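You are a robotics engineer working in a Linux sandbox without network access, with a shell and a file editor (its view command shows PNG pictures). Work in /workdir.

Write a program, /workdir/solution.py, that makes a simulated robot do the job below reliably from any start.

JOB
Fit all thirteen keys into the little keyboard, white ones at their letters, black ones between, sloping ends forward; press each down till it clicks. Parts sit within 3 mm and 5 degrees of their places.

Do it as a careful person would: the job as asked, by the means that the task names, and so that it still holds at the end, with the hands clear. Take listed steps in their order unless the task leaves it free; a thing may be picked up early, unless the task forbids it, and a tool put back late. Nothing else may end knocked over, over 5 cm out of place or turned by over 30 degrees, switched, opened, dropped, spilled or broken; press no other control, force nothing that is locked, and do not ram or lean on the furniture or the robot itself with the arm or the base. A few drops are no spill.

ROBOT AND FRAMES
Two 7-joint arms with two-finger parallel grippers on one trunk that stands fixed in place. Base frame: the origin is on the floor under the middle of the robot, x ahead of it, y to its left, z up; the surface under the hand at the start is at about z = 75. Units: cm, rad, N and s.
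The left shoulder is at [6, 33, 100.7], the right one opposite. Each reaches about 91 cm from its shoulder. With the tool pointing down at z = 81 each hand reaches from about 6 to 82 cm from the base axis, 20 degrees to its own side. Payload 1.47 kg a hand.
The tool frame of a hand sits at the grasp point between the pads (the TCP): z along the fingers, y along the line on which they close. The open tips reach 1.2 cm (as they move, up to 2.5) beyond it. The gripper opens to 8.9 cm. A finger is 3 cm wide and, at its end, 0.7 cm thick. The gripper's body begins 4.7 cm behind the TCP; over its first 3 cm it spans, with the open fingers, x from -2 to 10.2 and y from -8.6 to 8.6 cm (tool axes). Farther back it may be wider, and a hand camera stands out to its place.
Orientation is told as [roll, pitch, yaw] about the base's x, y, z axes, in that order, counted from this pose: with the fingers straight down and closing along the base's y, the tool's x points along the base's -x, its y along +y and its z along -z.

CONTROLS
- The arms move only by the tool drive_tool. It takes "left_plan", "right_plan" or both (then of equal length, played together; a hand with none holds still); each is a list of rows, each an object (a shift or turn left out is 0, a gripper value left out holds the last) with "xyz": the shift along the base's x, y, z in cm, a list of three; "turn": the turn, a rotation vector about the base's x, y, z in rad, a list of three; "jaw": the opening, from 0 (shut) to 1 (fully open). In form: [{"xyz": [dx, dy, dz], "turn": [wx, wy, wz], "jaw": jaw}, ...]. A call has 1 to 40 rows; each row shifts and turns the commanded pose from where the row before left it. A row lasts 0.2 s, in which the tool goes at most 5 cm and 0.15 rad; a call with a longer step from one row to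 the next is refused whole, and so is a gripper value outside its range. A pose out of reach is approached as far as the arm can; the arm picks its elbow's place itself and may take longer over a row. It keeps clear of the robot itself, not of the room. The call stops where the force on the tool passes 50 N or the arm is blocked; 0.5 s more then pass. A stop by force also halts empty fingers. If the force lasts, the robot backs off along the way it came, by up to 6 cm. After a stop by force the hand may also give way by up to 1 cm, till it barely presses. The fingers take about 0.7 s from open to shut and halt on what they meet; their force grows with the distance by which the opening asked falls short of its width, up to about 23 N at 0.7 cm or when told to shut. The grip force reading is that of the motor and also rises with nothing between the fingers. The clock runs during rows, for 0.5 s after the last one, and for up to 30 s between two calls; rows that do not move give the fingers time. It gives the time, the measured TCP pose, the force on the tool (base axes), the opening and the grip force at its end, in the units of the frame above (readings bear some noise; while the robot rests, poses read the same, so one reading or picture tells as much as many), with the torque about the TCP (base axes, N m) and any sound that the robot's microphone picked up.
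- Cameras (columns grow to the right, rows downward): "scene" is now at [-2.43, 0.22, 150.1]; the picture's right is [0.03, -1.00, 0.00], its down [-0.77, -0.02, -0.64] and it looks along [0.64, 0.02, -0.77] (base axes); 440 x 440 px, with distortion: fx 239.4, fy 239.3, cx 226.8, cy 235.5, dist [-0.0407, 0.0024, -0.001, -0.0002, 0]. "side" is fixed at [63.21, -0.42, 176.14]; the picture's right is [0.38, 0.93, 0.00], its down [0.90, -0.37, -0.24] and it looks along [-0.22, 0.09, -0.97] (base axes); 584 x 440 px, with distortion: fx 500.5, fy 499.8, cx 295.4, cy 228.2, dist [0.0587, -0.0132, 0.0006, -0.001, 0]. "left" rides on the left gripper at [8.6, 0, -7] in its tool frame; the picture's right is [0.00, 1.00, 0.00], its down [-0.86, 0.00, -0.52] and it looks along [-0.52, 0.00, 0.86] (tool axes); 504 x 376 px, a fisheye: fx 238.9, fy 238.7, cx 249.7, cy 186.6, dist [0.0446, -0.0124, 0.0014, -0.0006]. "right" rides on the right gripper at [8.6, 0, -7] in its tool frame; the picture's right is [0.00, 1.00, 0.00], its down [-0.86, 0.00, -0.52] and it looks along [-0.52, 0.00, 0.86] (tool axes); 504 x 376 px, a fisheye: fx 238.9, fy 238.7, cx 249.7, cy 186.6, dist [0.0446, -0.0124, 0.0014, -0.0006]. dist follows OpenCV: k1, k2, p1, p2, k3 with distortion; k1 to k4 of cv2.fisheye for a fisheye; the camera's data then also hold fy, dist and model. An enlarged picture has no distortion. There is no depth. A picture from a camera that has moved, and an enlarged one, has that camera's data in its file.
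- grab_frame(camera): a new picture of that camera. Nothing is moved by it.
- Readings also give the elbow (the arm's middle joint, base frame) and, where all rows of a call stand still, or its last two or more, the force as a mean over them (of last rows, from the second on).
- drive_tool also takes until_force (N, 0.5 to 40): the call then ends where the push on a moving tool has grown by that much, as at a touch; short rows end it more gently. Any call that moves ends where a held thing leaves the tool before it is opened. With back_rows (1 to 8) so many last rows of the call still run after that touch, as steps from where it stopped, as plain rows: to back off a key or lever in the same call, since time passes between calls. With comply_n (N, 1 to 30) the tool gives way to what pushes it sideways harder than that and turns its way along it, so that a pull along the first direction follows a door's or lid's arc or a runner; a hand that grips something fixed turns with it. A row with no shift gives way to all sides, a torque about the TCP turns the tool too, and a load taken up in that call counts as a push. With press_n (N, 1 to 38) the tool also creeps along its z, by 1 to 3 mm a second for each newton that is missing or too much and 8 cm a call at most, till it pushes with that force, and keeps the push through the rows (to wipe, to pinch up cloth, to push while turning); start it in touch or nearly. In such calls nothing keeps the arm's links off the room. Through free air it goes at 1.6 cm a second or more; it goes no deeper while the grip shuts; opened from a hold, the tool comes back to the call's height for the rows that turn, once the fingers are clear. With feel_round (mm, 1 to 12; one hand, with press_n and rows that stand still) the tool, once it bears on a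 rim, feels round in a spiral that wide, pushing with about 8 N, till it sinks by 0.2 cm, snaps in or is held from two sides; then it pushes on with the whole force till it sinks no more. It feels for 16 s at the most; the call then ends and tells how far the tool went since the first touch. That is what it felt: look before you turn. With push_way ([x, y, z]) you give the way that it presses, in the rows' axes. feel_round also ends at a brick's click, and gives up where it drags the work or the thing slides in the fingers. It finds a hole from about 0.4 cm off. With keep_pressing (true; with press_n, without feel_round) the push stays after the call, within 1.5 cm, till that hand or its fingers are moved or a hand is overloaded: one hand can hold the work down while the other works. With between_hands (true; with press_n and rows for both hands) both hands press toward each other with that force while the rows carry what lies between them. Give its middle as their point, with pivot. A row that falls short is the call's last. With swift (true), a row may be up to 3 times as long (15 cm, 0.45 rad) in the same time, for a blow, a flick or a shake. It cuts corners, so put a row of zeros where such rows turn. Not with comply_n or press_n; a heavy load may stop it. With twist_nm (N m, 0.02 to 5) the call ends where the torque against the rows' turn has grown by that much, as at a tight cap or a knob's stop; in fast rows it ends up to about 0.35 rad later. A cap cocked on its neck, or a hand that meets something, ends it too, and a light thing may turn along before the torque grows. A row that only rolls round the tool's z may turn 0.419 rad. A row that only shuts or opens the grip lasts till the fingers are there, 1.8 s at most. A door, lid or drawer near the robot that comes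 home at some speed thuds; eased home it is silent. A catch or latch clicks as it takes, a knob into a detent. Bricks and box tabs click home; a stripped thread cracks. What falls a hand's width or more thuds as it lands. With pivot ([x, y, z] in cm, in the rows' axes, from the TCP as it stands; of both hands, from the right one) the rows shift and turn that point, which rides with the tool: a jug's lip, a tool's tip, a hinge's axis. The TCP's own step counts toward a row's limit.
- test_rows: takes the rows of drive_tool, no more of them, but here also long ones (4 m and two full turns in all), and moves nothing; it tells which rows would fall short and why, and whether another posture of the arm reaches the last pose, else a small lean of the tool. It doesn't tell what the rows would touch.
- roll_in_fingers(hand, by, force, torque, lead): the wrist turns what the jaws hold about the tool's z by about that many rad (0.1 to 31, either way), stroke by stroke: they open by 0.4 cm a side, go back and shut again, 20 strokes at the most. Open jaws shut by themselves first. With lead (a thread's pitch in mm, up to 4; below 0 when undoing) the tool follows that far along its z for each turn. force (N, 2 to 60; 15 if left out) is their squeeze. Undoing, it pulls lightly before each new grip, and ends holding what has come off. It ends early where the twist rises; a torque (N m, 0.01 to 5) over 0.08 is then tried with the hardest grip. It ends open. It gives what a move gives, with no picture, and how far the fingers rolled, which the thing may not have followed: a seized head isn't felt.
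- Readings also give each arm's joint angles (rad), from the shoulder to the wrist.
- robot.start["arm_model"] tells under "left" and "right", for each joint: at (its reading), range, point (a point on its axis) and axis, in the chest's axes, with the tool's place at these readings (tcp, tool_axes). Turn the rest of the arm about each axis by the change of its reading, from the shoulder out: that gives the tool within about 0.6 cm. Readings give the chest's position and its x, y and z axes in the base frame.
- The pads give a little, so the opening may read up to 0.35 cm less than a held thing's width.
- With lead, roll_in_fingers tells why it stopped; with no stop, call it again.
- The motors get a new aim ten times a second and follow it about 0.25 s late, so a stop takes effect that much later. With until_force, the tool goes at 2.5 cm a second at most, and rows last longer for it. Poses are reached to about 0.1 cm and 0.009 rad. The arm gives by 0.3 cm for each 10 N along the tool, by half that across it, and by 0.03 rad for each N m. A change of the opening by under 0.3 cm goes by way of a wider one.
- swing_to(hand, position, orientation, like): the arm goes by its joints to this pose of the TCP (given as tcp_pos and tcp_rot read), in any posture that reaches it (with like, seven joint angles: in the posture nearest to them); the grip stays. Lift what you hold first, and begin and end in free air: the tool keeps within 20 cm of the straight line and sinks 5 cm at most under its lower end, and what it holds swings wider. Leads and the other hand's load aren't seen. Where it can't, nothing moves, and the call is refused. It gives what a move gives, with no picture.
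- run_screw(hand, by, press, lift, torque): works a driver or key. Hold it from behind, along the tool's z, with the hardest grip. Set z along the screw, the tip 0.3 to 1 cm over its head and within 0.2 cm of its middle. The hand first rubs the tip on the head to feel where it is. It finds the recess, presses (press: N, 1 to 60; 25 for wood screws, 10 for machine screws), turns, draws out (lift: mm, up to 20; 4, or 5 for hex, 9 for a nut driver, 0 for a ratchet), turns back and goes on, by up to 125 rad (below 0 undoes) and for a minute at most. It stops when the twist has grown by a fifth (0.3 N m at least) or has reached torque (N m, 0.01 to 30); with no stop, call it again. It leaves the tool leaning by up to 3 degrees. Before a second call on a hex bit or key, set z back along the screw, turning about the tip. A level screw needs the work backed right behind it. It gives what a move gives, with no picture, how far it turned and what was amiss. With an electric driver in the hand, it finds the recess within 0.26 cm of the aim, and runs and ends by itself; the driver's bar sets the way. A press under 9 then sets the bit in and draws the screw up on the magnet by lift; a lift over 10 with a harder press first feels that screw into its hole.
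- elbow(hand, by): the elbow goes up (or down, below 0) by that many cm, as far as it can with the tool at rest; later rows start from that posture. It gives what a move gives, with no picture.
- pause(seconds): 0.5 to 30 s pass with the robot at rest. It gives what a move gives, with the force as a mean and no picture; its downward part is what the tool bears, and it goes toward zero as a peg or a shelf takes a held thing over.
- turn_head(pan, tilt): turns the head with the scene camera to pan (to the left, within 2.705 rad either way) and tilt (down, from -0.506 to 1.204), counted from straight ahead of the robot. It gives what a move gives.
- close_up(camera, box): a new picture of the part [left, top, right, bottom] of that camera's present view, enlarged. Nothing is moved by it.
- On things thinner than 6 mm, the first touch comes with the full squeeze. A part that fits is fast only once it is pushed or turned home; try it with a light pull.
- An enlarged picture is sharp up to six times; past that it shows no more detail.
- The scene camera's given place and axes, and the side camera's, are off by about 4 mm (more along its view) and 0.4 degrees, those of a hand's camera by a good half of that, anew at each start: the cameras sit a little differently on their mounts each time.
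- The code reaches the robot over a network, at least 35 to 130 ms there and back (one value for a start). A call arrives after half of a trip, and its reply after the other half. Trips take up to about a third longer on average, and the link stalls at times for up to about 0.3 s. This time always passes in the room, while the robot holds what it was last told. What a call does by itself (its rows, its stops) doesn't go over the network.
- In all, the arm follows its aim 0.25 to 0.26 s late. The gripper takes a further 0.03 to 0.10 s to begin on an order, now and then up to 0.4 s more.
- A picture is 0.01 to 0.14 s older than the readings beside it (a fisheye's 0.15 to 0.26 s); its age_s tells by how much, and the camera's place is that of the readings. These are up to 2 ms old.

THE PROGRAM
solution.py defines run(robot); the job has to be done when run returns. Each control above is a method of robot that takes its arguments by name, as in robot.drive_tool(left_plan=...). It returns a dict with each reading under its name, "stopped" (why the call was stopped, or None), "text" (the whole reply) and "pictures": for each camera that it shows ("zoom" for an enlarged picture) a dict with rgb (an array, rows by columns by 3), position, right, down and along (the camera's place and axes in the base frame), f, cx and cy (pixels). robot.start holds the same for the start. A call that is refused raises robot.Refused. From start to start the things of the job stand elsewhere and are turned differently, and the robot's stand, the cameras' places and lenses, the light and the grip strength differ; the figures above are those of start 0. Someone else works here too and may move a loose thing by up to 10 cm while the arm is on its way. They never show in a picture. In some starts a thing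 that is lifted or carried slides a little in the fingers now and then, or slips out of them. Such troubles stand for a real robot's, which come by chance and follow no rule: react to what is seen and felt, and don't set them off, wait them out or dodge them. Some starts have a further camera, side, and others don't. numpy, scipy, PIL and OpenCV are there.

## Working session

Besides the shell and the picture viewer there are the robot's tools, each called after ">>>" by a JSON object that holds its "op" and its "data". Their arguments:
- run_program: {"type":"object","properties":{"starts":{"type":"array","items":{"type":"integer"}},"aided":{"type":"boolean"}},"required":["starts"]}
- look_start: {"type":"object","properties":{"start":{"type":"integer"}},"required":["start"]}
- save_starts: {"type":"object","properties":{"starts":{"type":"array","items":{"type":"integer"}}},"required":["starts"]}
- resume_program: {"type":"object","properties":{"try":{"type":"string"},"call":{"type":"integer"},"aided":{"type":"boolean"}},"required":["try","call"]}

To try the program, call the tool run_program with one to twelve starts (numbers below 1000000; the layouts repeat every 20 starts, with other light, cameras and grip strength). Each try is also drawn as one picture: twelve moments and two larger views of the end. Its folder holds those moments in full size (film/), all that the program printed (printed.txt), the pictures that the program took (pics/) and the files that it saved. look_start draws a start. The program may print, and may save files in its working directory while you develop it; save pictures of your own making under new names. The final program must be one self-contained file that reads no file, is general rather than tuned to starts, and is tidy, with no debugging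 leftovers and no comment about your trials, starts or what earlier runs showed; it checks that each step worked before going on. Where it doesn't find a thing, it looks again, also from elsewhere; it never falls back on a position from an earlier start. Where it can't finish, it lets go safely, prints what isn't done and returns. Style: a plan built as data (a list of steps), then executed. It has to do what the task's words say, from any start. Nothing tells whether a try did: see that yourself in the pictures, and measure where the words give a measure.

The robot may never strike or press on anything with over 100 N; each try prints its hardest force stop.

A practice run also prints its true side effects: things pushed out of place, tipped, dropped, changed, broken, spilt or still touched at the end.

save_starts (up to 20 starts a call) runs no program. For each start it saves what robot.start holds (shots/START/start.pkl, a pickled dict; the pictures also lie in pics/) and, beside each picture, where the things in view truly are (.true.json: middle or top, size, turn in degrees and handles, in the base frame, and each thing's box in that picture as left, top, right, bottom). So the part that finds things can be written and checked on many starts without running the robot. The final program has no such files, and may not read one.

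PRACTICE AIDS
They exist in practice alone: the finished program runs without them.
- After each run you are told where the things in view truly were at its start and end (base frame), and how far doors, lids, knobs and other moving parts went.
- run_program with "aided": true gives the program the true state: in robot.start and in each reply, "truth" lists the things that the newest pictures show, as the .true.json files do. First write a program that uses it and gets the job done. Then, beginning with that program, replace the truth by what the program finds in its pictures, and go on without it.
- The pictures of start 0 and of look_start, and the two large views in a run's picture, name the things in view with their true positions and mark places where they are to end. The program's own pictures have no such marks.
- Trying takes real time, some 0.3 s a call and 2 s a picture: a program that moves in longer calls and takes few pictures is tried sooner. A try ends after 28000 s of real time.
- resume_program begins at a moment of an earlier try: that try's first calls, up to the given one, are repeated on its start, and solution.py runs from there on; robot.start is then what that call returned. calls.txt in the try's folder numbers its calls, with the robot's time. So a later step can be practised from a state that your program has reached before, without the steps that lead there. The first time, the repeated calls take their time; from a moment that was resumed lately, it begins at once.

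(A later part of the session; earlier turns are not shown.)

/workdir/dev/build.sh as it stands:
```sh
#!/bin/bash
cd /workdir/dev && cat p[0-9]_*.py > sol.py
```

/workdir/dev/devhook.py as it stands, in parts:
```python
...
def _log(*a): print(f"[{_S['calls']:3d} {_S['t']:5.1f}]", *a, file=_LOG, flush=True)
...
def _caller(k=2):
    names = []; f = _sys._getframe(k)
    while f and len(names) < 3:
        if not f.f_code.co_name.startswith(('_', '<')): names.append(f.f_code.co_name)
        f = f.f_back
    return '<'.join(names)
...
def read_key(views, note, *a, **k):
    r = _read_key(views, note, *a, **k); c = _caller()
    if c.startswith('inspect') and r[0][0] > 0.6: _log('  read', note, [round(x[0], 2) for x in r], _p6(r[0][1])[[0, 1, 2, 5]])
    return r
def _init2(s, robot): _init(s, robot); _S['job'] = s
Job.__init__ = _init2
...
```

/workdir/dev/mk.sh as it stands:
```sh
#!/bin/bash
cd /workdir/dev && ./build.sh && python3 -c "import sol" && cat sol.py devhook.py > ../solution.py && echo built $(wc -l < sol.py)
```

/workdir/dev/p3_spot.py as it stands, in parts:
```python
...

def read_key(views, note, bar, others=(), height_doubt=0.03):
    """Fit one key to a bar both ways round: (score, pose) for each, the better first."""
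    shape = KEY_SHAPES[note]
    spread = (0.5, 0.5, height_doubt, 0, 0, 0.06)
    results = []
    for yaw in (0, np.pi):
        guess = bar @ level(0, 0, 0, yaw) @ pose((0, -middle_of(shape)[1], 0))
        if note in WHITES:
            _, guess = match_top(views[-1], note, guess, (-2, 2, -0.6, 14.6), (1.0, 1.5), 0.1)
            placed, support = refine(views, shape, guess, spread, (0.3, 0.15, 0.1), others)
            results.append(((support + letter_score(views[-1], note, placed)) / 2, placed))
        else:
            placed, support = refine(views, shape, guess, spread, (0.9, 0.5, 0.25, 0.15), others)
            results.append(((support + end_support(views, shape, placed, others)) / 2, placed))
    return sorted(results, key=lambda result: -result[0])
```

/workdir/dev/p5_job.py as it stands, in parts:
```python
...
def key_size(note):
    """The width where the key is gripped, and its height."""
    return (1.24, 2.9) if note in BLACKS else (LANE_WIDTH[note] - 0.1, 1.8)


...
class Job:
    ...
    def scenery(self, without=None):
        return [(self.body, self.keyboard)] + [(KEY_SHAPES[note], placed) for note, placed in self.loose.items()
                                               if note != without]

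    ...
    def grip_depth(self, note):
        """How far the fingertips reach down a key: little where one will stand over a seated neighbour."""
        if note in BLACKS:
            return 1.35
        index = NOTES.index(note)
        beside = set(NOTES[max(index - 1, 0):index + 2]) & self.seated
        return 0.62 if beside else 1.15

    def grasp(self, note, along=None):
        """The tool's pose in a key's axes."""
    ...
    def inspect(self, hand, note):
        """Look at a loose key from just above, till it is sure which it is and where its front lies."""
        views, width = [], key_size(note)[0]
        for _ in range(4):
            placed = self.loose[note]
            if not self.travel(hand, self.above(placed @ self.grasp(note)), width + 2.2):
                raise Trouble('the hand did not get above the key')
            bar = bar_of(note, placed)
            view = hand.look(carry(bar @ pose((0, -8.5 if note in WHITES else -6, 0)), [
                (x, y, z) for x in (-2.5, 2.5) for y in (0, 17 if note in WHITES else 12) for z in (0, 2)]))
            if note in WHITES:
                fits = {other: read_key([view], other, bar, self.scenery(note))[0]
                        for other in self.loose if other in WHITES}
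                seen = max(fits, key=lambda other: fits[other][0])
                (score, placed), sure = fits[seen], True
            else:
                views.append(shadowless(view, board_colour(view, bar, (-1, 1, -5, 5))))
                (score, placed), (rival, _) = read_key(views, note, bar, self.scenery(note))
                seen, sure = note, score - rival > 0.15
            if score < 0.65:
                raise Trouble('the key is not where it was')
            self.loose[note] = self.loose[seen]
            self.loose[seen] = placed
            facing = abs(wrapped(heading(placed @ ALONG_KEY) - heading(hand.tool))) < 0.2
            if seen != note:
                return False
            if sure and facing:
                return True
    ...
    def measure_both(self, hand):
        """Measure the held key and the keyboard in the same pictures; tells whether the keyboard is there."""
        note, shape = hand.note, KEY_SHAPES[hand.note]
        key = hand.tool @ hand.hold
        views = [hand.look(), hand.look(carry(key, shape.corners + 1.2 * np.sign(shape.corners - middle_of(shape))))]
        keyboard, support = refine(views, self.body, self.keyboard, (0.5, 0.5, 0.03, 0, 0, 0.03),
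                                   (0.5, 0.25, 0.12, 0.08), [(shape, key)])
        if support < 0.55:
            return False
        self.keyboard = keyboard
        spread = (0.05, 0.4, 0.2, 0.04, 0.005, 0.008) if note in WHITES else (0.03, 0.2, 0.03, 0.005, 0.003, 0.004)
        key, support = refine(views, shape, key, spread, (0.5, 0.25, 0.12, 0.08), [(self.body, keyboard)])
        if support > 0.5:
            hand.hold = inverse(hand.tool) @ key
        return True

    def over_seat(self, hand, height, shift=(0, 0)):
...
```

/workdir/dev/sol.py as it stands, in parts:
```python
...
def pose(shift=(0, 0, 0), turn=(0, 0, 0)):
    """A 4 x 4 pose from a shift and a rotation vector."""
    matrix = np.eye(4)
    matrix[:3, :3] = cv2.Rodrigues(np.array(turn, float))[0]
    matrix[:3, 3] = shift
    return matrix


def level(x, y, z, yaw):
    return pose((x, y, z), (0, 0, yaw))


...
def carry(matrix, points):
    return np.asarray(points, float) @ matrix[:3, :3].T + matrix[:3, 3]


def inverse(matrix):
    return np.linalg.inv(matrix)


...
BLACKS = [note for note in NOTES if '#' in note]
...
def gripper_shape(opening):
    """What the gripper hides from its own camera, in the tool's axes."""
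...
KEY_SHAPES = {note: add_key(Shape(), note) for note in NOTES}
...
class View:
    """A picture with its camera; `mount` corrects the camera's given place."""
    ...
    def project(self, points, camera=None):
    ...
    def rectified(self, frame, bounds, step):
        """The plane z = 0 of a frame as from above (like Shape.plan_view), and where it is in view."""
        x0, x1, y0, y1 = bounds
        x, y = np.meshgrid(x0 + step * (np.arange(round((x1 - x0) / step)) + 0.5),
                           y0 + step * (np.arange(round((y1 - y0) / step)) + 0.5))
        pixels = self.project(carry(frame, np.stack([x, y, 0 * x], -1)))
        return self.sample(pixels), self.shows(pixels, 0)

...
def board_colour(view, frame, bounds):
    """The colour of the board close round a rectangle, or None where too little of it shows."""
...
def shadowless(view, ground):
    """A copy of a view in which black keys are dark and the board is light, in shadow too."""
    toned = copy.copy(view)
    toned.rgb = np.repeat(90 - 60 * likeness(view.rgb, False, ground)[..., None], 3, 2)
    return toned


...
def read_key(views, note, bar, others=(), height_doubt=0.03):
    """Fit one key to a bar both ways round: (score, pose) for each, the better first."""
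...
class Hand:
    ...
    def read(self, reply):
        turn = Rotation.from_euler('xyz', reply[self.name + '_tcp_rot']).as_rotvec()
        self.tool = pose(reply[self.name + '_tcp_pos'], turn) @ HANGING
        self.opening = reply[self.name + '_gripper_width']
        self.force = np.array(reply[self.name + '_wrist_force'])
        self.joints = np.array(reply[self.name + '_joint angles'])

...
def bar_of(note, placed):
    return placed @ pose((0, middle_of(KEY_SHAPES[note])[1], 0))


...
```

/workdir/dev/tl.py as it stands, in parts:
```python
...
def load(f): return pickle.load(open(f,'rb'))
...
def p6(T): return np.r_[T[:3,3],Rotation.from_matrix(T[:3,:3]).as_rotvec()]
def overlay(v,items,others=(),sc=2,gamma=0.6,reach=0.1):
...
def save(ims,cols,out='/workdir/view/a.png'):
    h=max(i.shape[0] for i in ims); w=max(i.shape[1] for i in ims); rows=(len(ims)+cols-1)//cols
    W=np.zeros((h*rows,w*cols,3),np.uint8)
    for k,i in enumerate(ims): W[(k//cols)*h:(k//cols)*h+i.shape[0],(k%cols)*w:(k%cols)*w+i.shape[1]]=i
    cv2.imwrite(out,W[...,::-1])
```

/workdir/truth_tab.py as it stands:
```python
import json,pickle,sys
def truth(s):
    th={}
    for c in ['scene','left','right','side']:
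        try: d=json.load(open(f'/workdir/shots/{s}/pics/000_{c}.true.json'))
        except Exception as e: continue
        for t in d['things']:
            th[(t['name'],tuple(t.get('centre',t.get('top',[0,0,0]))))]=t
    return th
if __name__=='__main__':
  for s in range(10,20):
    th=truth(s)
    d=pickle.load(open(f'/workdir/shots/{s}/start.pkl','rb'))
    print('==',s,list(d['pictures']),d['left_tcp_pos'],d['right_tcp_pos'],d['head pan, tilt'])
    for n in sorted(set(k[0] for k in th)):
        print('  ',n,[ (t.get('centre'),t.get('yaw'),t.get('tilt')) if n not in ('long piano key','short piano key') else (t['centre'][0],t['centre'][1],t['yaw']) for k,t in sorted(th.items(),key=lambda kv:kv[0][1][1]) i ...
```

```bash
cd /workdir && grep -n "STEP fit C#" -A70 runs/006_start0/log.txt | grep -E "pic|read|TROUBLE|STEP|\{" | cut -c1-260; cat dev/tl.py; grep -E "fit measure_both" runs/006_start0/log.txt | cut -c1-120
```

```text
234:[185 287.4] STEP fit C#
238-[189 296.1]   pic 34 [193, 85, 313, 272] look<inspect<fit
239-[189 296.1]   read C# [np.float64(0.69), np.float64(0.65)] [  54.05   29.62   75.76 -148.61]
241-[191 302.0]   pic 35 [187, 86, 307, 273] look<inspect<fit
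242-[191 302.0]   read C# [np.float64(0.67), np.float64(0.63)] [  53.94   29.53   75.68 -148.3 ]
244-[193 307.9]   pic 36 [191, 87, 311, 273] look<inspect<fit
245-[193 307.9]   read C# [np.float64(0.66), np.float64(0.65)] [ 63.24  30.37  75.66 165.68]
247-[195 313.8]   pic 37 [188, 85, 308, 272] look<inspect<fit
248-[195 313.8]   read C# [np.float64(0.71), np.float64(0.67)] [  53.94   29.54   75.65 -148.34]
249-[195 313.8] TROUBLE the front of the key could not be told
251-[197 316.5]   pic 38  look<overview<locate_keyboard
253-[199 318.6]   pic 39 [103, 0, 370, 216] look<keyboard_view<confirm_keyboard
255:[199 318.6] STEP fit C#
258-[202 325.1]   pic 40  look<overview<survey
260-[204 328.2]   pic 41  look<overview<survey
262-[206 334.6]   pic 42 [192, 85, 312, 272] look<inspect<fit
263-[206 334.6]   read C# [np.float64(0.67), np.float64(0.63)] [  54.06   29.59   75.69 -148.4 ]
265-[208 340.4]   pic 43 [189, 85, 309, 272] look<inspect<fit
266-[208 340.4]   read C# [np.float64(0.74), np.float64(0.73)] [  53.91   29.54   75.66 -148.24]
268-[210 346.3]   pic 44 [191, 87, 311, 273] look<inspect<fit
269-[210 346.3]   read C# [np.float64(0.73), np.float64(0.67)] [ 63.24  30.37  75.63 165.73]
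271-[212 352.2]   pic 45 [191, 83, 309, 269] look<inspect<fit
272-[212 352.2]   read C# [np.float64(0.69), np.float64(0.68)] [  53.93   29.55   75.65 -148.5 ]
273-[212 352.2] TROUBLE the front of the key could not be told
276-[215 357.9]   pic 46  look<overview<locate_keyboard
278-[217 360.1]   pic 47 [104, 0, 373, 219] look<keyboard_view<confirm_keyboard
280:[217 360.1] STEP fit C#
283-[220 366.6]   pic 48  look<overview<survey
285-[222 369.7]   pic 49  look<overview<survey
287-[224 376.1]   pic 50 [190, 87, 310, 274] look<inspect<fit
288-[224 376.1]   read C# [np.float64(0.62), np.float64(0.58)] [  53.98   29.62   75.69 -148.6 ]
289-[224 376.1] TROUBLE the key is not where it was
import sys,pickle,time,glob; sys.path.insert(0,'/workdir'); sys.path.insert(0,'/workdir/dev')
from sol import *
import sol
from truth_tab import truth
np.set_printoptions(precision=3,suppress=True,linewidth=200)
def load(f): return pickle.load(open(f,'rb'))
def tcp(r,h):
    T=np.eye(4); T[:3,:3]=Rotation.from_euler('xyz',r[h+'_tcp_rot']).as_matrix()@np.diag([-1.,1,-1]); T[:3,3]=r[h+'_tcp_pos']; return T
def mk(f,h='right',mount=np.eye(4)):
    p,r=load(f)[:2]
    return View(p,mount,[(gripper_shape(r[h+'_gripper_width']),tcp(r,h))] if r and h+'_tcp_pos' in r else [])
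def p6(T): return np.r_[T[:3,3],Rotation.from_matrix(T[:3,:3]).as_rotvec()]
def overlay(v,items,others=(),sc=2,gamma=0.6,reach=0.1):
    im=cv2.resize((255*(v.rgb/255.)**gamma).astype(np.uint8),None,fx=sc,fy=sc,interpolation=cv2.INTER_CUBIC)
    for i,(shape,T) in enumerate(items):
        oth=list(others)+[it for j,it in enumerate(items) if j!=i]
        ch=v.outline(shape,T,oth,v.camera)
        if not len(ch): continue
        px=v.project(carry(T,shape.edges[ch,0])); f,n,c=v.find_edges(shape,ch,T,v.camera,reach)
        ok=(c>MIN_EDGE)&(np.abs(((px-f)*n).sum(1))<1.2)
        for u,o,cc in zip(px,ok,c): cv2.circle(im,tuple(np.round(((u+.5)*sc-.5)*8).astype(int)),8,(0,255,0) if o else (255,0,0) if cc>MIN_EDGE else (0,128,255),-1,cv2.LINE_AA,3)
    return im
def save(ims,cols,out='/workdir/view/a.png'):
    h=max(i.shape[0] for i in ims); w=max(i.shape[1] for i in ims); rows=(len(ims)+cols-1)//cols
    W=np.zeros((h*rows,w*cols,3),np.uint8)
    for k,i in enumerate(ims): W[(k//cols)*h:(k//cols)*h+i.shape[0],(k%cols)*w:(k%cols)*w+i.shape[1]]=i
    cv2.imwrite(out,W[...,::-1])
[ 32  59.3]   fit measure_both<insert<fit body 0.99 [-0.17  0.12  0.01  0.    0.   -0.02]
[ 32  59.3]   fit measure_both<insert<fit key 0.84 [-0.11  0.05 -0.04  0.49 -0.06 -0.07]
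[ 53  90.2]   fit measure_both<insert<fit body 0.97 [ 0.2  -0.13 -0.02  0.    0.   -0.09]
[ 53  90.2]   fit measure_both<insert<fit key 0.77 [ 0.08 -0.04 -0.1   0.37  0.28 -0.16]
[ 74 120.4]   fit measure_both<insert<fit body 0.99 [-0.18  0.14  0.    0.    0.    0.19]
[ 74 120.4]   fit measure_both<insert<fit key 0.89 [-0.05 -0.08 -0.11  0.67 -0.01  0.29]
[ 96 157.0]   fit measure_both<insert<fit body 0.97 [ 0.14 -0.15 -0.02  0.    0.   -0.07]
[ 96 157.0]   fit measure_both<insert<fit key 0.89 [ 0.09 -0.19 -0.08  1.03 -0.06  0.2 ]
[115 186.1]   fit measure_both<insert<fit body 0.98 [-0.12  0.15  0.    0.    0.    0.09]
[115 186.1]   fit measure_both<insert<fit key 0.76 [-0.08  0.01 -0.06  0.77  0.04  0.4 ]
[134 214.5]   fit measure_both<insert<fit body 0.96 [ 0.16 -0.13  0.    0.    0.   -0.07]
[134 214.5]   fit measure_both<insert<fit key 0.84 [ 0.06 -0.02 -0.02  0.8   0.21 -0.13]
[154 242.4]   fit measure_both<insert<fit body 0.97 [ 0.02 -0.02 -0.01  0.    0.   -0.13]
[154 242.4]   fit measure_both<insert<fit key 0.82 [ 0.08 -0.07  0.01 -0.34  0.24 -0.33]
[177 276.2]   fit measure_both<insert<fit body 0.95 [-0.24  0.14 -0.02  0.    0.    0.08]
[177 276.2]   fit measure_both<insert<fit key 0.8 [-0.1  -0.   -0.19  0.76 -0.16  0.28]
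```

```bash
cd /workdir && cat >> dev/tl.py <<'EOF'
def V(run,n):
    d=load(f'/workdir/runs/{run}/v{n:03d}.pkl') if '/' not in run else load(f'{run}/v{n:03d}.pkl')
    v=View(d['pic'],d.get('mount',np.eye(4)),[(gripper_shape(d['opening']),d['tool'])] if 'tool' in d else [])
    return v,d
def bright(v,g=0.5): return (255*(v.rgb/255.)**g).astype(np.uint8)
EOF
cat > dev/t6.py <<'EOF'
from tl import *
ims=[]
for n in (34,35,36,37):
    v,d=V('006_start0',n); ims.append(bright(v))
for n in (34,35,36,37):
    v,d=V('006_start0',n); T=d['loose']['C#']; bar=bar_of('C#',T)
    s=shadowless(v,board_colour(v,bar,(-1,1,-5,5))); print(v.rgb.shape,board_colour(v,bar,(-1,1,-5,5)))
    ims.append(overlay(s,[(KEY_SHAPES['C#'],read_key([s],'C#',bar)[0][1])],sc=1))
save(ims,4)
EOF
cd dev && python3 t6.py
```

```text
(504, 504, 3) [ 96.    111.055 129.516]
(504, 504, 3) [ 96.134 111.049 128.882]
(504, 504, 3) [ 88.314 102.448 119.372]
(504, 504, 3) [ 92.    106.193 122.939]
```

View /workdir/view/a.png

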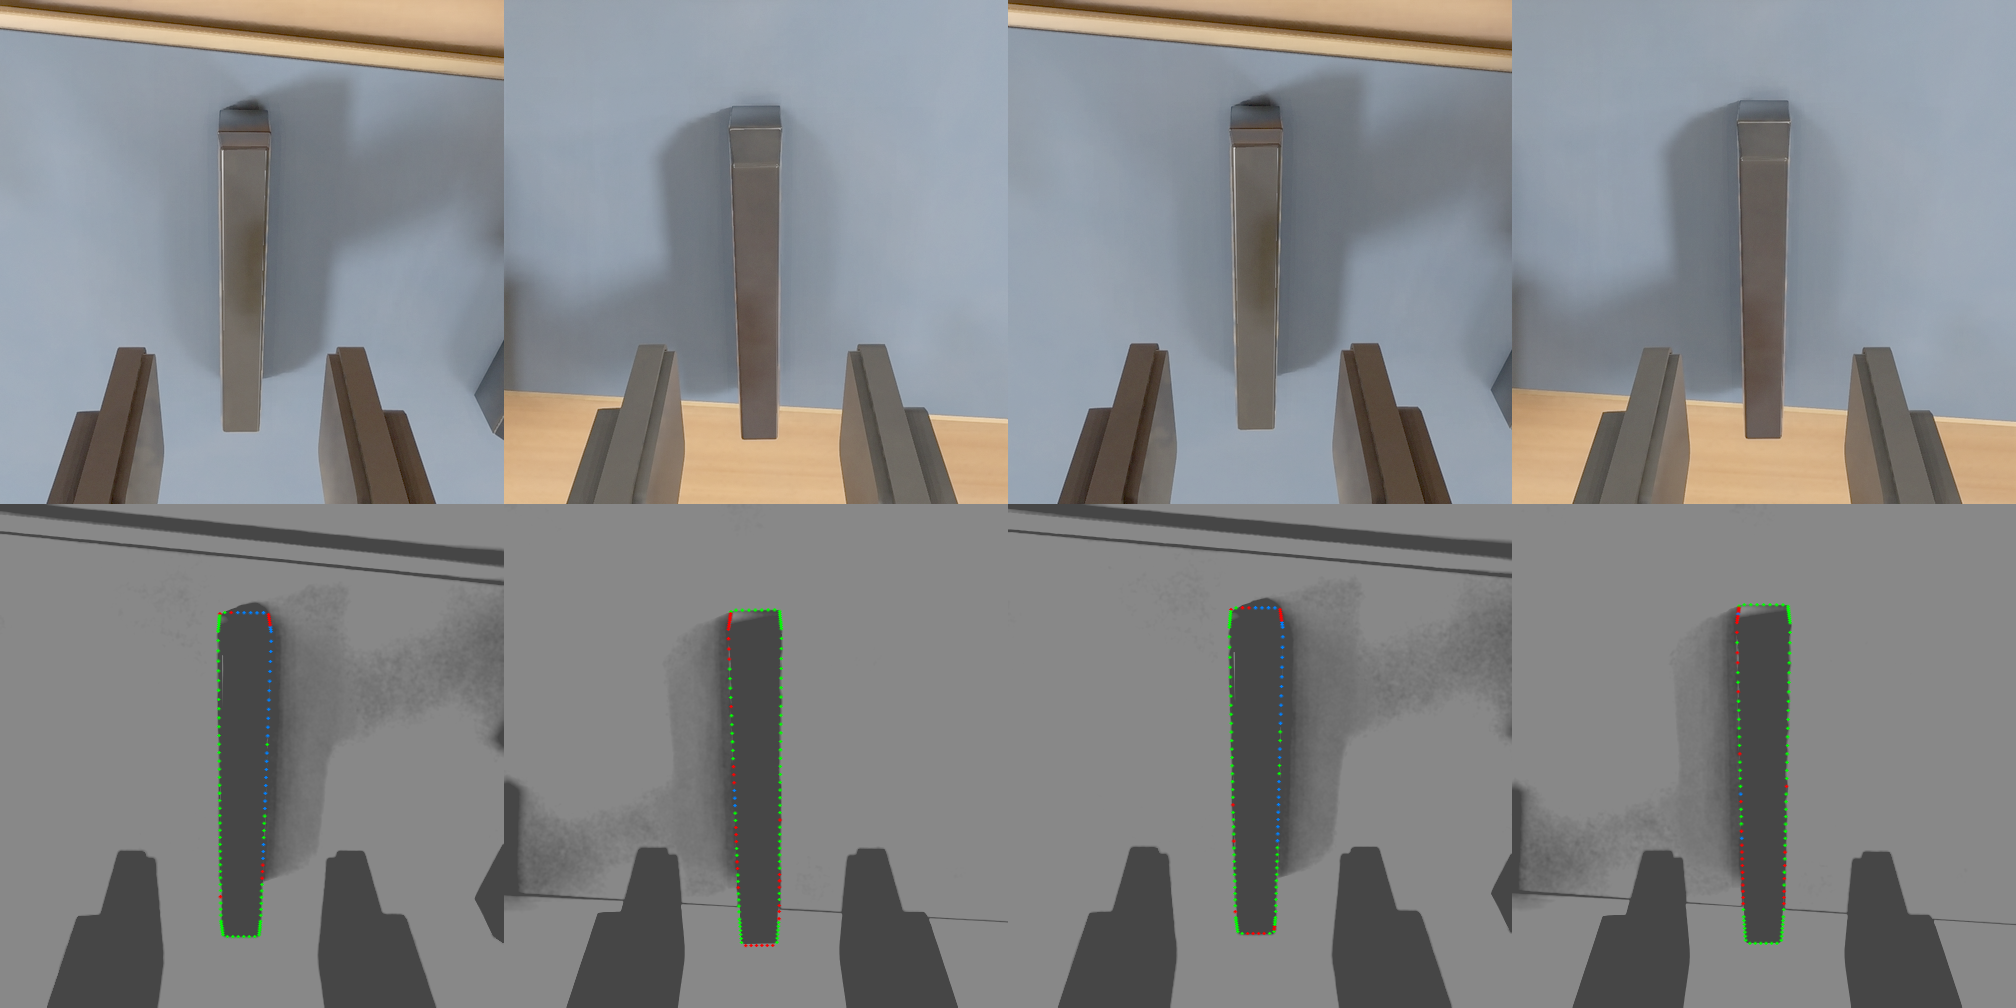

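```bash
cd /workdir && cat > dev/t7.py <<'EOF'
from tl import *
ims=[]
CRE=np.array([(0,0),(0,1.7),(0.5,2.9),(9.05,2.9),(9.05,1.7),(9.05,0)])
for n in (34,35,36,37,42,43):
    v,d=V('006_start0',n); T=d['loose']['C#']; bar=bar_of('C#',T)
    s=shadowless(v,board_colour(v,bar,(-1,1,-5,5)))
    T=level(53.975+0.04,29.6,75.69,np.radians(-85.1))
    # profile along the centre in image rows
    px=v.project(carry(T,[(0,y,z) for y,z in CRE])); 
    c=int(px[:,0].mean()); prof=v.rgb[:,c-10:c+10].mean(1); g=np.linalg.norm(prof[2:]-prof[:-2],axis=1)
    pk=[i+1 for i in range(1,len(g)-1) if g[i]>4 and g[i]>=g[i-1] and g[i]>g[i+1] and i>80]
    print(n,px[:,1].round(1),[(p,int(g[p-1])) for p in pk])
    im=cv2.resize(bright(v)[90:190,200:300],None,fx=4,fy=4,interpolation=cv2.INTER_CUBIC); ims.append(im)
save(ims,3)
EOF
cd dev && python3 t7.py
```

```text
34 [378.1 414.3 431.2 146.4 129.2 108.8] [(90, 4), (95, 11), (100, 35), (104, 27), (110, 19), (114, 7), (124, 4), (127, 4), (130, 26), (132, 55), (146, 37), (149, 37), (431, 127)]
35 [109.1 130.1 169.6 442.5 413.2 376.8] [(87, 4), (95, 9), (102, 13), (105, 62), (116, 7), (119, 6), (122, 4), (125, 10), (127, 56), (129, 59), (163, 6), (165, 7), (168, 15), (439, 197), (456, 4), (463, 7), (469, 8), (473, 9), (486, 8), (497, 6)]
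36 [375.  411.8 429.1 143.3 125.5 104.4] [(91, 9), (95, 28), (100, 28), (103, 12), (106, 21), (109, 7), (122, 4), (129, 52), (131, 6), (143, 35), (147, 32), (429, 130)]
37 [104.2 124.2 163.3 442.1 412.9 376.6] [(86, 5), (90, 8), (97, 4), (100, 64), (102, 8), (109, 8), (121, 87), (123, 75), (155, 4), (159, 6), (161, 15), (438, 167), (442, 8), (455, 4), (465, 7), (470, 9), (475, 8), (488, 6), (498, 4), (500, 4)]
42 [381.9 418.4 435.6 153.  135.3 114.3] [(106, 19), (110, 37), (116, 20), (119, 8), (134, 4), (137, 18), (139, 49), (151, 6), (154, 29), (157, 38), (436, 122)]
43 [110.4 131.3 170.7 445.1 415.7 379.3] [(87, 4), (92, 5), (96, 7), (105, 45), (108, 7), (116, 7), (118, 6), (122, 4), (125, 7), (128, 72), (130, 59), (163, 7), (168, 17), (441, 185), (451, 4), (458, 4), (465, 6), (471, 9), (476, 8), (489, 7), (499, 5)]
```

View /workdir/view/a.png

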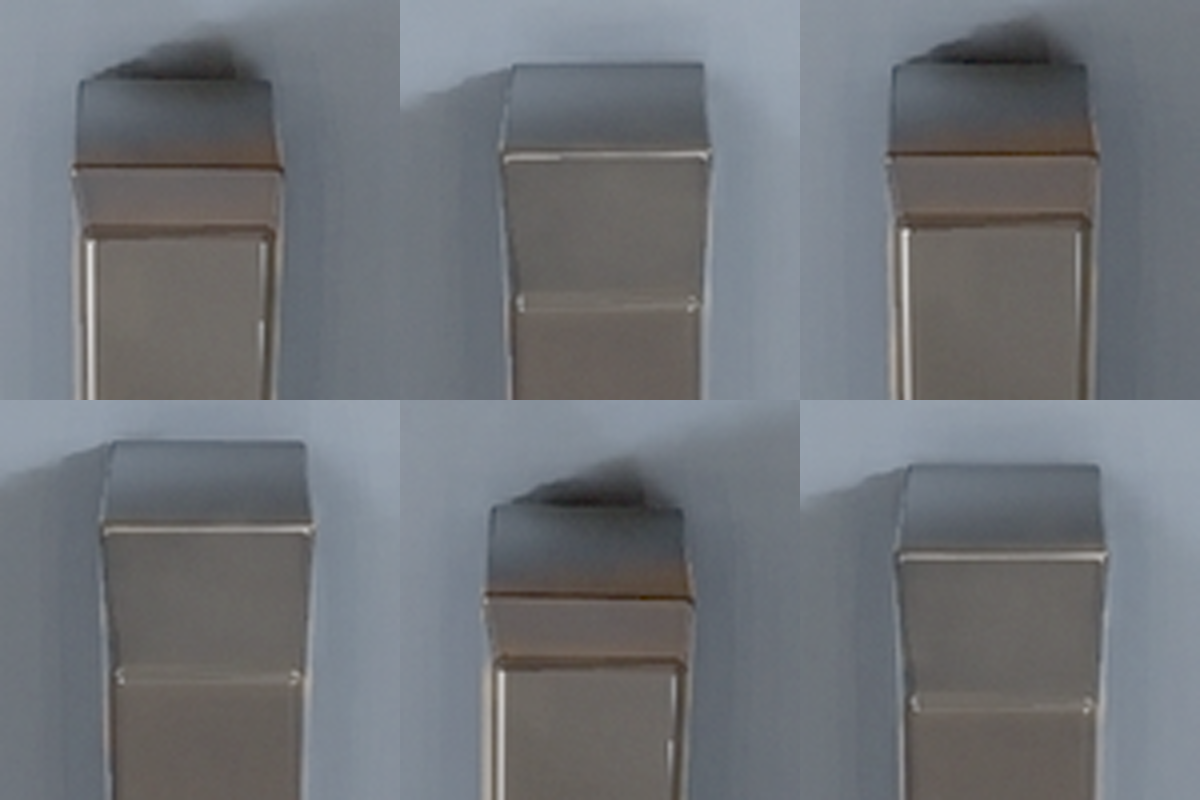

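```bash
cd /workdir && python3 - <<'EOF'
import re
p='dev/p3_spot.py'; s=open(p).read()
s=s.replace('''def read_key(views''','''def match_creases(view, placed, slack):
    """Slide a black key along itself till the edges across it match: their strength and the pose."""
    step = 0.025
    from_front = carry(inverse(placed), view.camera[:3, 3])[1] < 4.5
    creases = [(0, 0), (0.03, 1.72), (0.5, 2.9), (9.02, 2.9)] if from_front else \\
        [(9.05, 0), (9.02, 1.72), (9.05, 2.9), (0.53, 2.9)]
    strength = 0
    for y, z in creases:
        strip, _ = view.rectified(placed @ pose((0, y, z)), (-0.35, 0.35, -slack, slack), step)
        line = strip.mean(1)
        rise = np.linalg.norm(np.gradient(line, axis=0), axis=1) / np.sqrt(line.mean(1) + 40)
        strength += np.log(ndimage.gaussian_filter1d(ndimage.maximum_filter1d(rise, 3), 1.0) + 0.1) / len(creases)
    return strength.max(), placed @ pose((0, (strength.argmax() + 0.5) * step - slack, 0))


def read_key(views''')
open(p,'w').write(s)
EOF
dev/build.sh; cat > dev/t7.py <<'EOF'
from tl import *
for n in (34,35,36,37,42,43,44,45,50):
    v,d=V('006_start0',n); T=d['loose']['C#']; bar=bar_of('C#',T)
    s=shadowless(v,board_colour(v,bar,(-1,1,-5,5)))
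    for sc,P in read_key([s],'C#',bar):
        e,Q=match_creases(v,P,1.0); print(n,round(sc,2),round(e,2),p6(bar_of('C#',Q))[[0,1,2,5]],end=' | ')
    print()
EOF
cd dev && python3 t7.py
```

```text
34 0.69 0.78 [58.546 29.999 75.761 -1.486] | 34 0.65 0.29 [59.002 30.043 75.712  1.658] | 
35 0.9 0.76 [58.415 29.903 75.723 -1.482] | 35 0.76 -0.48 [58.931 29.95  75.763  1.66 ] | 
36 0.68 0.79 [58.494 29.973 75.715 -1.486] | 36 0.66 0.23 [58.994 30.019 75.674  1.657] | 
37 0.91 0.92 [58.458 29.903 75.637 -1.483] | 37 0.77 0.09 [58.954 29.946 75.657  1.659] | 
42 0.67 0.79 [58.478 29.974 75.693 -1.484] | 42 0.63 0.11 [58.928 30.022 75.652  1.661] | 
43 0.94 0.75 [58.43  29.917 75.66  -1.483] | 43 0.79 -0.2 [58.947 29.964 75.699  1.659] | 
44 0.65 0.75 [58.504 29.978 75.701 -1.486] | 44 0.61 0.21 [58.985 30.026 75.655  1.656] | 
45 0.89 0.8 [58.475 29.886 75.645 -1.483] | 45 0.75 0.17 [58.998 29.933 75.64   1.659] | 
50 0.62 0.71 [58.48  30.001 75.694 -1.486] | 50 0.58 0.05 [58.965 30.054 75.655  1.658] | 
```

```bash
cd /workdir && python3 - <<'EOF'
p='dev/p5_job.py'; s=open(p).read()
old=s[s.index("                views.append(shadowless(view"):s.index("            if score < 0.65:")]
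new='''                fits = read_key([shadowless(view, board_colour(view, bar, (-1, 1, -5, 5)))], note, bar, self.scenery(note))
                (strength, placed), (rival, _) = sorted((match_creases(view, fit, 1.0) for _, fit in fits),
                                                        key=lambda match: -match[0])
                seen, score, sure = note, fits[0][0] + 0.15, strength - rival > 0.2
'''
s=s.replace(old,new).replace("views, width = [], key_size(note)[0]","width = key_size(note)[0]")
s=s.replace('''        if support > 0.5:
            hand.hold = inverse(hand.tool) @ key
        return True
''','''        if note in BLACKS:
            strength, key = match_creases(views[1], hand.tool @ hand.hold, 1.0)
            support = 1.0 * (strength > 0)
        if support > 0.5:
            hand.hold = inverse(hand.tool) @ key
        return True
''')
open(p,'w').write(s)
p='dev/devhook.py'; s=open(p).read()
s=s.replace('''def _init2''','''_match_creases = match_creases
def match_creases(view, placed, slack):
    s, T = _match_creases(view, placed, slack); _log('  creases', _caller(), round(float(s), 2), 'dy', round((inverse(placed) @ T)[1, 3], 2)); return s, T
def _init2''')
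s=s.replace("[round(x[0], 2) for x in r]","[round(float(x[0]), 2) for x in r]")
open(p,'w').write(s)
EOF
dev/mk.sh
```

```text
built 1102
```

>>> {"op": "run_program", "data": {"starts": [1,2,3,5]}}

```text
start 1: the program ran to its end; ended at 707 s after 444 calls; force stops 0; side effects: none; picture: runs/007_start1/film.png
truly, at the start (base frame, cm): little keyboard middle [49.8, 3.0, 77.8], turned -90.0 degrees; long piano key middle [43.6, -24.0, 76.7], turned -86.0 degrees; long piano key middle [44.3, 26.3, 76.7], turned 90.0 degrees; long piano key middle [43.6, -13.0, 76.7], turned -88.0 degrees; long piano key middle [43.6, 35.5, 76.7], turned -87.0 degrees; long piano key middle [43.6, -29.5, 76.7], turned -92.0 degrees; long piano key middle [43.6, 19.0, 76.7], turned -92.0 degrees; long piano key middle [43.6, 30.0, 76.7], turned -89.0 degrees; long piano key middle [43.6, -18.5, 76.7], turned -93.0 degrees; short piano key middle [58.5, 30.0, 77.2], turned -85.0 degrees; short piano key middle [58.5, -14.5, 77.2], turned -94.0 degrees; short piano key middle [58.5, 20.5, 77.2], turned -96.0 degrees; short piano key middle [58.5, -19.5, 77.2], turned -87.0 degrees; short piano key middle [58.5, -24.5, 77.2], turned -92.0 degrees; work board middle [49.3, 3.0, 75.4], turned -90.0 degrees; tumbler middle [76.0, -25.0, 79.6], turned -90.0 degrees
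truly, at the end (base frame, cm): little keyboard middle [49.8, 3.0, 77.8], turned -90.0 degrees; long piano key middle [48.3, 11.2, 78.8], turned -90.0 degrees; long piano key middle [48.3, 8.9, 78.8], turned -90.0 degrees; long piano key middle [48.3, 6.5, 78.8], turned -90.0 degrees; long piano key middle [48.3, 4.2, 78.8], turned -90.0 degrees; long piano key middle [48.3, 1.8, 78.8], turned -90.0 degrees; long piano key middle [48.3, -0.5, 78.8], turned -90.0 degrees; long piano key middle [48.3, -2.9, 78.8], turned -90.0 degrees; long piano key middle [48.3, -5.2, 78.8], turned -90.0 degrees; short piano key middle [50.8, 7.5, 79.4], turned -90.0 degrees; short piano key middle [50.8, 3.3, 79.4], turned -90.0 degrees; short piano key middle [50.8, 10.3, 79.4], turned -90.0 degrees; short piano key middle [50.8, 0.6, 79.4], turned -90.0 degrees; short piano key middle [56.6, -22.4, 76.4], turned -92.0 degrees; tumbler middle [76.0, -25.0, 79.6], turned -90.0 degrees; work board middle [49.3, 3.0, 75.4], turned -90.0 degrees
truly, parts that move: top c key turns from 0 (shut) to 3 (open) degrees: -0 at the start, -0 to -0 on the way, -0 at the end; highest b key turns from 0 (shut) to 3 (open) degrees: -0 at the start, -0 to -0 on the way, -0 at the end
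fit D - the fingers met something on the way down
fit C# - the key does not go onto its pegs
fit A# - the key slipped out of the fingers
fit A# - the key is not where it was
fit A# - the key is not where it was
Not done: A#
robot time 706.9 calls 444 pics 103 real 1209 cpu 16

start 2: the program ran to its end; ended at 562 s after 340 calls; force stops 0; side effects: none; picture: runs/007_start2/film.png
truly, at the start (base frame, cm): little keyboard middle [44.8, -7.0, 77.8], turned -90.0 degrees; long piano key middle [38.6, -34.0, 76.7], turned -86.0 degrees; long piano key middle [38.6, 14.5, 76.7], turned -93.0 degrees; long piano key middle [38.6, -23.0, 76.7], turned -88.0 degrees; long piano key middle [38.6, 25.5, 76.7], turned -87.0 degrees; long piano key middle [38.6, -39.5, 76.7], turned -92.0 degrees; long piano key middle [37.5, 9.8, 76.7], turned 86.0 degrees; long piano key middle [38.6, 20.0, 76.7], turned -89.0 degrees; long piano key middle [38.6, -28.5, 76.7], turned -93.0 degrees; short piano key middle [53.5, 20.0, 77.2], turned -85.0 degrees; short piano key middle [53.5, -24.5, 77.2], turned -94.0 degrees; short piano key middle [53.5, 10.5, 77.2], turned -96.0 degrees; short piano key middle [53.5, -29.5, 77.2], turned -87.0 degrees; short piano key middle [54.8, -34.0, 77.2], turned 83.0 degrees; work board middle [44.3, -7.0, 75.4], turned -90.0 degrees; tumbler middle [71.0, -35.0, 79.6], turned -90.0 degrees
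truly, at the end (base frame, cm): little keyboard middle [44.8, -7.0, 77.8], turned -90.0 degrees; long piano key middle [43.3, 1.2, 78.8], turned -90.0 degrees; long piano key middle [43.3, -1.1, 78.8], turned -90.0 degrees; long piano key middle [43.3, -3.5, 78.8], turned -90.0 degrees; long piano key middle [43.3, -5.8, 78.8], turned -90.0 degrees; long piano key middle [43.3, -8.2, 78.8], turned -90.0 degrees; long piano key middle [43.3, -10.5, 78.8], turned -90.0 degrees; long piano key middle [43.3, -12.9, 78.8], turned -90.0 degrees; long piano key middle [43.3, -15.2, 78.8], turned -90.0 degrees; short piano key middle [45.8, 0.3, 79.4], turned -90.0 degrees; short piano key middle [45.8, -6.7, 79.4], turned -90.0 degrees; short piano key middle [45.8, -2.5, 79.4], turned -90.0 degrees; short piano key middle [45.8, -9.4, 79.4], turned -90.0 degrees; short piano key middle [54.2, -31.1, 76.4], turned 131.0 degrees; tumbler middle [71.0, -35.0, 79.6], turned -90.0 degrees; work board middle [44.3, -7.0, 75.4], turned -90.0 degrees
truly, parts that move: highest b key turns from 0 (shut) to 3 (open) degrees: -0 at the start, -0 to -0 on the way, -0 at the end; top c key turns from 0 (shut) to 3 (open) degrees: -0 at the start, -0 to -0 on the way, -0 at the end
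fit C# - there is no room for the fingers beside the key
fit A# - the key slipped out of the fingers
fit A# - the key is not where it was
fit A# - the key is not where it was
Not done: A#
robot time 561.7 calls 340 pics 77 real 929 cpu 14

start 3: the program ran to its end; ended at 448 s after 289 calls; force stops 0; side effects: none; picture: runs/007_start3/film.png
truly, at the start (base frame, cm): little keyboard middle [54.8, -2.0, 77.8], turned -90.0 degrees; long piano key middle [48.6, -29.0, 76.7], turned -86.0 degrees; long piano key middle [48.6, 19.5, 76.7], turned -93.0 degrees; long piano key middle [48.6, -18.0, 76.7], turned -88.0 degrees; long piano key middle [51.8, 32.5, 76.7], turned -64.0 degrees; long piano key middle [48.6, -34.5, 76.7], turned -92.0 degrees; long piano key middle [48.6, 14.0, 76.7], turned -92.0 degrees; long piano key middle [48.6, 25.0, 76.7], turned -89.0 degrees; long piano key middle [48.6, -23.5, 76.7], turned -93.0 degrees; short piano key middle [63.5, 25.0, 77.2], turned -85.0 degrees; short piano key middle [63.5, -19.5, 77.2], turned -94.0 degrees; short piano key middle [63.5, 15.5, 77.2], turned -96.0 degrees; short piano key middle [63.5, -24.5, 77.2], turned -87.0 degrees; short piano key middle [63.5, -29.5, 77.2], turned -92.0 degrees; work board middle [54.3, -2.0, 75.4], turned -90.0 degrees
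truly, at the end (base frame, cm): little keyboard middle [54.8, -2.0, 77.8], turned -90.0 degrees; long piano key middle [53.3, 6.2, 78.8], turned -90.0 degrees; long piano key middle [53.3, 3.9, 78.8], turned -90.0 degrees; long piano key middle [53.3, 1.5, 78.8], turned -90.0 degrees; long piano key middle [53.3, -0.8, 78.8], turned -90.0 degrees; long piano key middle [53.3, -3.2, 78.8], turned -90.0 degrees; long piano key middle [53.3, -5.5, 78.8], turned -90.0 degrees; long piano key middle [53.3, -7.9, 78.8], turned -90.0 degrees; long piano key middle [53.3, -10.2, 78.8], turned -90.0 degrees; short piano key middle [55.8, 5.3, 79.4], turned -90.0 degrees; short piano key middle [55.8, -1.7, 79.4], turned -90.0 degrees; short piano key middle [55.8, 2.5, 79.4], turned -90.0 degrees; short piano key middle [55.8, -4.4, 79.4], turned -90.0 degrees; short piano key middle [55.8, -7.1, 79.4], turned -90.0 degrees; highest b key middle [70.7, 58.7, 81.0], turned to -0.0 degrees (shut 0.0, open 3.0); top c key middle [71.5, 56.6, 81.0], turned to -0.0 degrees (shut 0.0, open 3.0)
truly, parts that move: highest b key turns from 0 (shut) to 3 (open) degrees: -0 at the start, -0 to -0 on the way, -0 at the end; top c key turns from 0 (shut) to 3 (open) degrees: -0 at the start, -0 to -0 on the way, -0 at the end
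All thirteen keys are in and have clicked.
robot time 447.9 calls 289 pics 57 real 753 cpu 9

start 5: the program ran to its end; ended at 414 s after 245 calls; force stops 0; side effects: none; picture: runs/007_start5/film.png
truly, at the start (base frame, cm): little keyboard middle [60.9, 3.5, 77.8], turned 175.0 degrees; long piano key middle [53.6, -24.0, 76.7], turned -86.0 degrees; long piano key middle [53.6, 24.5, 76.7], turned -93.0 degrees; long piano key middle [53.6, -13.0, 76.7], turned -88.0 degrees; long piano key middle [53.6, 35.5, 76.7], turned -87.0 degrees; long piano key middle [53.6, -29.5, 76.7], turned -92.0 degrees; long piano key middle [53.6, 19.0, 76.7], turned -92.0 degrees; long piano key middle [53.6, 30.0, 76.7], turned -89.0 degrees; long piano key middle [53.6, -18.5, 76.7], turned -93.0 degrees; short piano key middle [68.5, 30.0, 77.2], turned -85.0 degrees; short piano key middle [68.5, -14.5, 77.2], turned -94.0 degrees; short piano key middle [68.5, 20.5, 77.2], turned -96.0 degrees; short piano key middle [68.5, -19.5, 77.2], turned -87.0 degrees; short piano key middle [68.5, -24.5, 77.2], turned -92.0 degrees; work board middle [59.3, 3.0, 75.4], turned -90.0 degrees
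truly, at the end (base frame, cm): little keyboard middle [60.9, 3.5, 77.8], turned 175.0 degrees; long piano key middle [53.5, -24.5, 76.7], turned -90.0 degrees; long piano key middle [53.6, 24.5, 76.7], turned -93.0 degrees; long piano key middle [53.6, -13.0, 76.7], turned -88.0 degrees; long piano key middle [53.6, 35.5, 76.7], turned -87.0 degrees; long piano key middle [53.6, -29.5, 76.7], turned -92.0 degrees; long piano key middle [53.6, 19.0, 76.7], turned -92.0 degrees; long piano key middle [53.6, 30.0, 76.7], turned -89.0 degrees; long piano key middle [53.6, -18.5, 76.7], turned -93.0 degrees; short piano key middle [68.5, 30.0, 77.2], turned -85.0 degrees; short piano key middle [68.5, -14.5, 77.2], turned -94.0 degrees; short piano key middle [68.5, 20.5, 77.2], turned -96.0 degrees; short piano key middle [68.5, -19.5, 77.2], turned -87.0 degrees; short piano key middle [68.5, -24.5, 77.2], turned -92.0 degrees; work board middle [59.3, 3.0, 75.4], turned -90.0 degrees; tumbler middle [86.0, -25.0, 79.6], turned -90.0 degrees
fit C - no hand gets the key to its seat
fit C - no hand gets the key to its seat
fit C - no hand gets the key to its seat
Not done: C, C#, D, D#, E, F, F#, G, G#, A, A#, B, high C
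robot time 414.4 calls 245 pics 35 real 679 cpu 21
```

```bash
cd /workdir && cat > dev/lg.py <<'EOF'
import sys,re
# lg.py run [from to] : compact log
f='/workdir/runs/'+sys.argv[1]+'/log.txt'; a=int(sys.argv[2]) if len(sys.argv)>2 else None
for l in open(f):
    m=re.match(r'\[\s*(\d+)',l)
    if not m: continue
    n=int(m.group(1))
    l=l.rstrip().replace('the force on the tool changed by as much as w','FORCE').replace('the force on the tool changed by as','FORCE')
    l=re.sub(r' T \[[^\]]*\]','',l); l=re.sub(r'\((left|right) hand\)','',l); l=re.sub(r'np.float64','',l); l=l.replace(', ',' '); l=re.sub(r'  +',' ',l)
    if a is None:
        if re.search(r'STEP|TROUBLE|key 0\.|key 1\.|creases.*measure|mount|reach|left the|leaves|thud',l): print(l.replace('measure_both<insert<fit','')[:170])
    elif a<=n<=int(sys.argv[3]): print(l[:230])
EOF
python3 dev/lg.py 007_start1
```

```text
[ 0 0.0] STEP locate_keyboard
[ 3 6.2] STEP calibrate right
[ 10 19.8] mount [ 0.13 -0.09 -0.18 0.04 -0.67 -0.04] kb [49.71 3.09 75.67]
[ 10 19.8] STEP calibrate left
[ 17 33.2] mount [-0.11 -0.04 0.33 0.29 -0.31 0.07] kb [49.84 2.95 75.71]
[ 17 33.2] STEP survey
[ 22 44.5] STEP fit C
[ 32 61.7] fit  key 0.82 [-0.11 0.02 -0.08 0.68 -0.05 -0.48]
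[ 43 79.2] STEP fit D
[ 49 92.9] TROUBLE the fingers met something on the way down
[ 54 103.3] STEP fit D
[ 69 137.6] fit  key 0.78 [0.12 0.1 0. 0.19 0.17 0.54]
[ 77 150.1] STEP fit E
[ 89 168.3] fit  key 0.85 [-0.1 0.02 -0.05 0.74 0.01 -0.21]
[ 97 181.1] STEP fit F
[108 199.2] fit  key 0.9 [ 0.09 -0.01 -0.02 -0.17 0.03 0.28]
[116 211.3] STEP fit G
[127 229.7] fit  key 0.74 [-0.1 -0. -0.08 1.67 -0.01 0.03]
[135 242.1] STEP fit A
[146 259.9] fit  key 0.82 [ 0.04 -0.01 0.02 0.19 0.04 0. ]
[154 272.5] STEP fit B
[164 287.3] fit  key 0.71 [ 0.05 -0.04 -0.02 0.02 0.05 0.15]
[172 300.1] STEP fit high C
[183 317.0] fit  key 0.87 [-0.07 -0.02 -0.11 0.83 0.07 -0.1 ]
[191 326.4] fit  key 0.87 [ 0. -0.02 0.02 -0.09 0.09 0.02]
[199 335.5] fit  key 0.87 [-0.02 0.03 0.02 -0.04 0.06 -0.07]
[208 345.6] fit  key 0.85 [ 0.01 -0.02 -0.02 -0.09 0.09 -0.05]
[215 352.5] fit  key 0.87 [-0.04 0.01 0.02 0.12 0.06 0.04]
[223 364.6] STEP fit C#
[236 389.3] fit  key 0.64 [ 0.03 -0.11 -0.04 -0.04 0.15 -0.99]
[236 389.3] creases  0.08 dy -0.14
[244 396.2] fit  key 0.8 [ 0.12 -0.25 -0.06 -0.91 -0.07 -0.27]
[244 396.2] creases  0.18 dy 0.01
[252 402.9] fit  key 0.81 [ 0.05 -0.37 -0.08 -0.3 0.48 -0.48]
[252 402.9] creases  0.2 dy -0.04
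[260 409.6] fit  key 0.66 [ 0.04 -0.29 -0.06 -0.62 0.08 -0.97]
[260 409.6] creases  0.21 dy 0.01
[268 416.5] fit  key 0.71 [ 0.09 -0.38 -0.06 -0.09 -0.02 -0.35]
[268 416.5] creases  0.13 dy -0.39
[276 423.1] fit  key 0.68 [ 0.07 -0.22 -0.03 0.68 0.04 -0.55]
[276 423.1] creases  0.0 dy 0.41
[284 429.7] fit  key 0.68 [ 0.03 -0.53 -0.05 0.15 0.48 -0.98]
[284 429.7] creases  0.28 dy -0.56
[292 436.6] fit  key 0.63 [-0.04 -0.24 0.02 0.28 0.34 -1.67]
[292 436.6] creases  0.11 dy 0.54
[298 443.4] TROUBLE the key does not go onto its pegs
[308 459.3] STEP fit C#
[323 483.8] fit  key 0.84 [ 0.04 0.04 -0.05 -0.17 -0.01 -0.12]
[323 483.8] creases  0.66 dy 0.01
[330 495.7] STEP fit D#
[342 517.6] fit  key 0.86 [ 0.04 0.01 -0.05 -0.22 0.01 0. ]
[342 517.6] creases  0.54 dy -0.01
[349 529.6] STEP fit F#
[362 554.0] fit  key 0.91 [-0.09 0. -0.03 -0.48 -0.12 0.36]
[362 554.0] creases  0.74 dy -0.01
[369 565.9] STEP fit G#
[381 588.6] fit  key 0.86 [-0.1 0.04 -0.04 -0.68 -0.18 0.39]
[381 588.6] creases  0.42 dy 0.01
[387 593.9] fit  key 0.74 [-0.07 -0.43 -0.01 0.66 -0.1 0.7 ]
[387 593.9] creases  0.7 dy -0.01
[394 605.5] STEP fit A#
[404 627.8] r move<travel<insert 12 [52.37 -9.18 85.54] [0.007 0.002 -0.01] F [-1.6 1.0 1.0] w 0.03 q7 -2.456 el 126 stopped in row 8 : the held thing left the tool; the 
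[404 627.8] TROUBLE the key slipped out of the fingers
[409 636.4] STEP fit A#
[415 647.7] l move<travel<overview 6 [56.5 28.45 99.49] [0.01 0.136 0.007] F [0.5 -0.4 -0.2] w 0.0 q7 -3.06 el 128 left hand out of reach approached as far as the arm can
[424 666.4] TROUBLE the key is not where it was
[429 676.6] STEP fit A#
[435 688.2] l move<travel<overview 6 [56.46 28.43 99.62] [0.005 0.136 0.009] F [-0.2 0.7 -0.2] w 0.0 q7 -3.061 el 128 left hand out of reach approached as far as the arm 
[444 706.9] TROUBLE the key is not where it was
```

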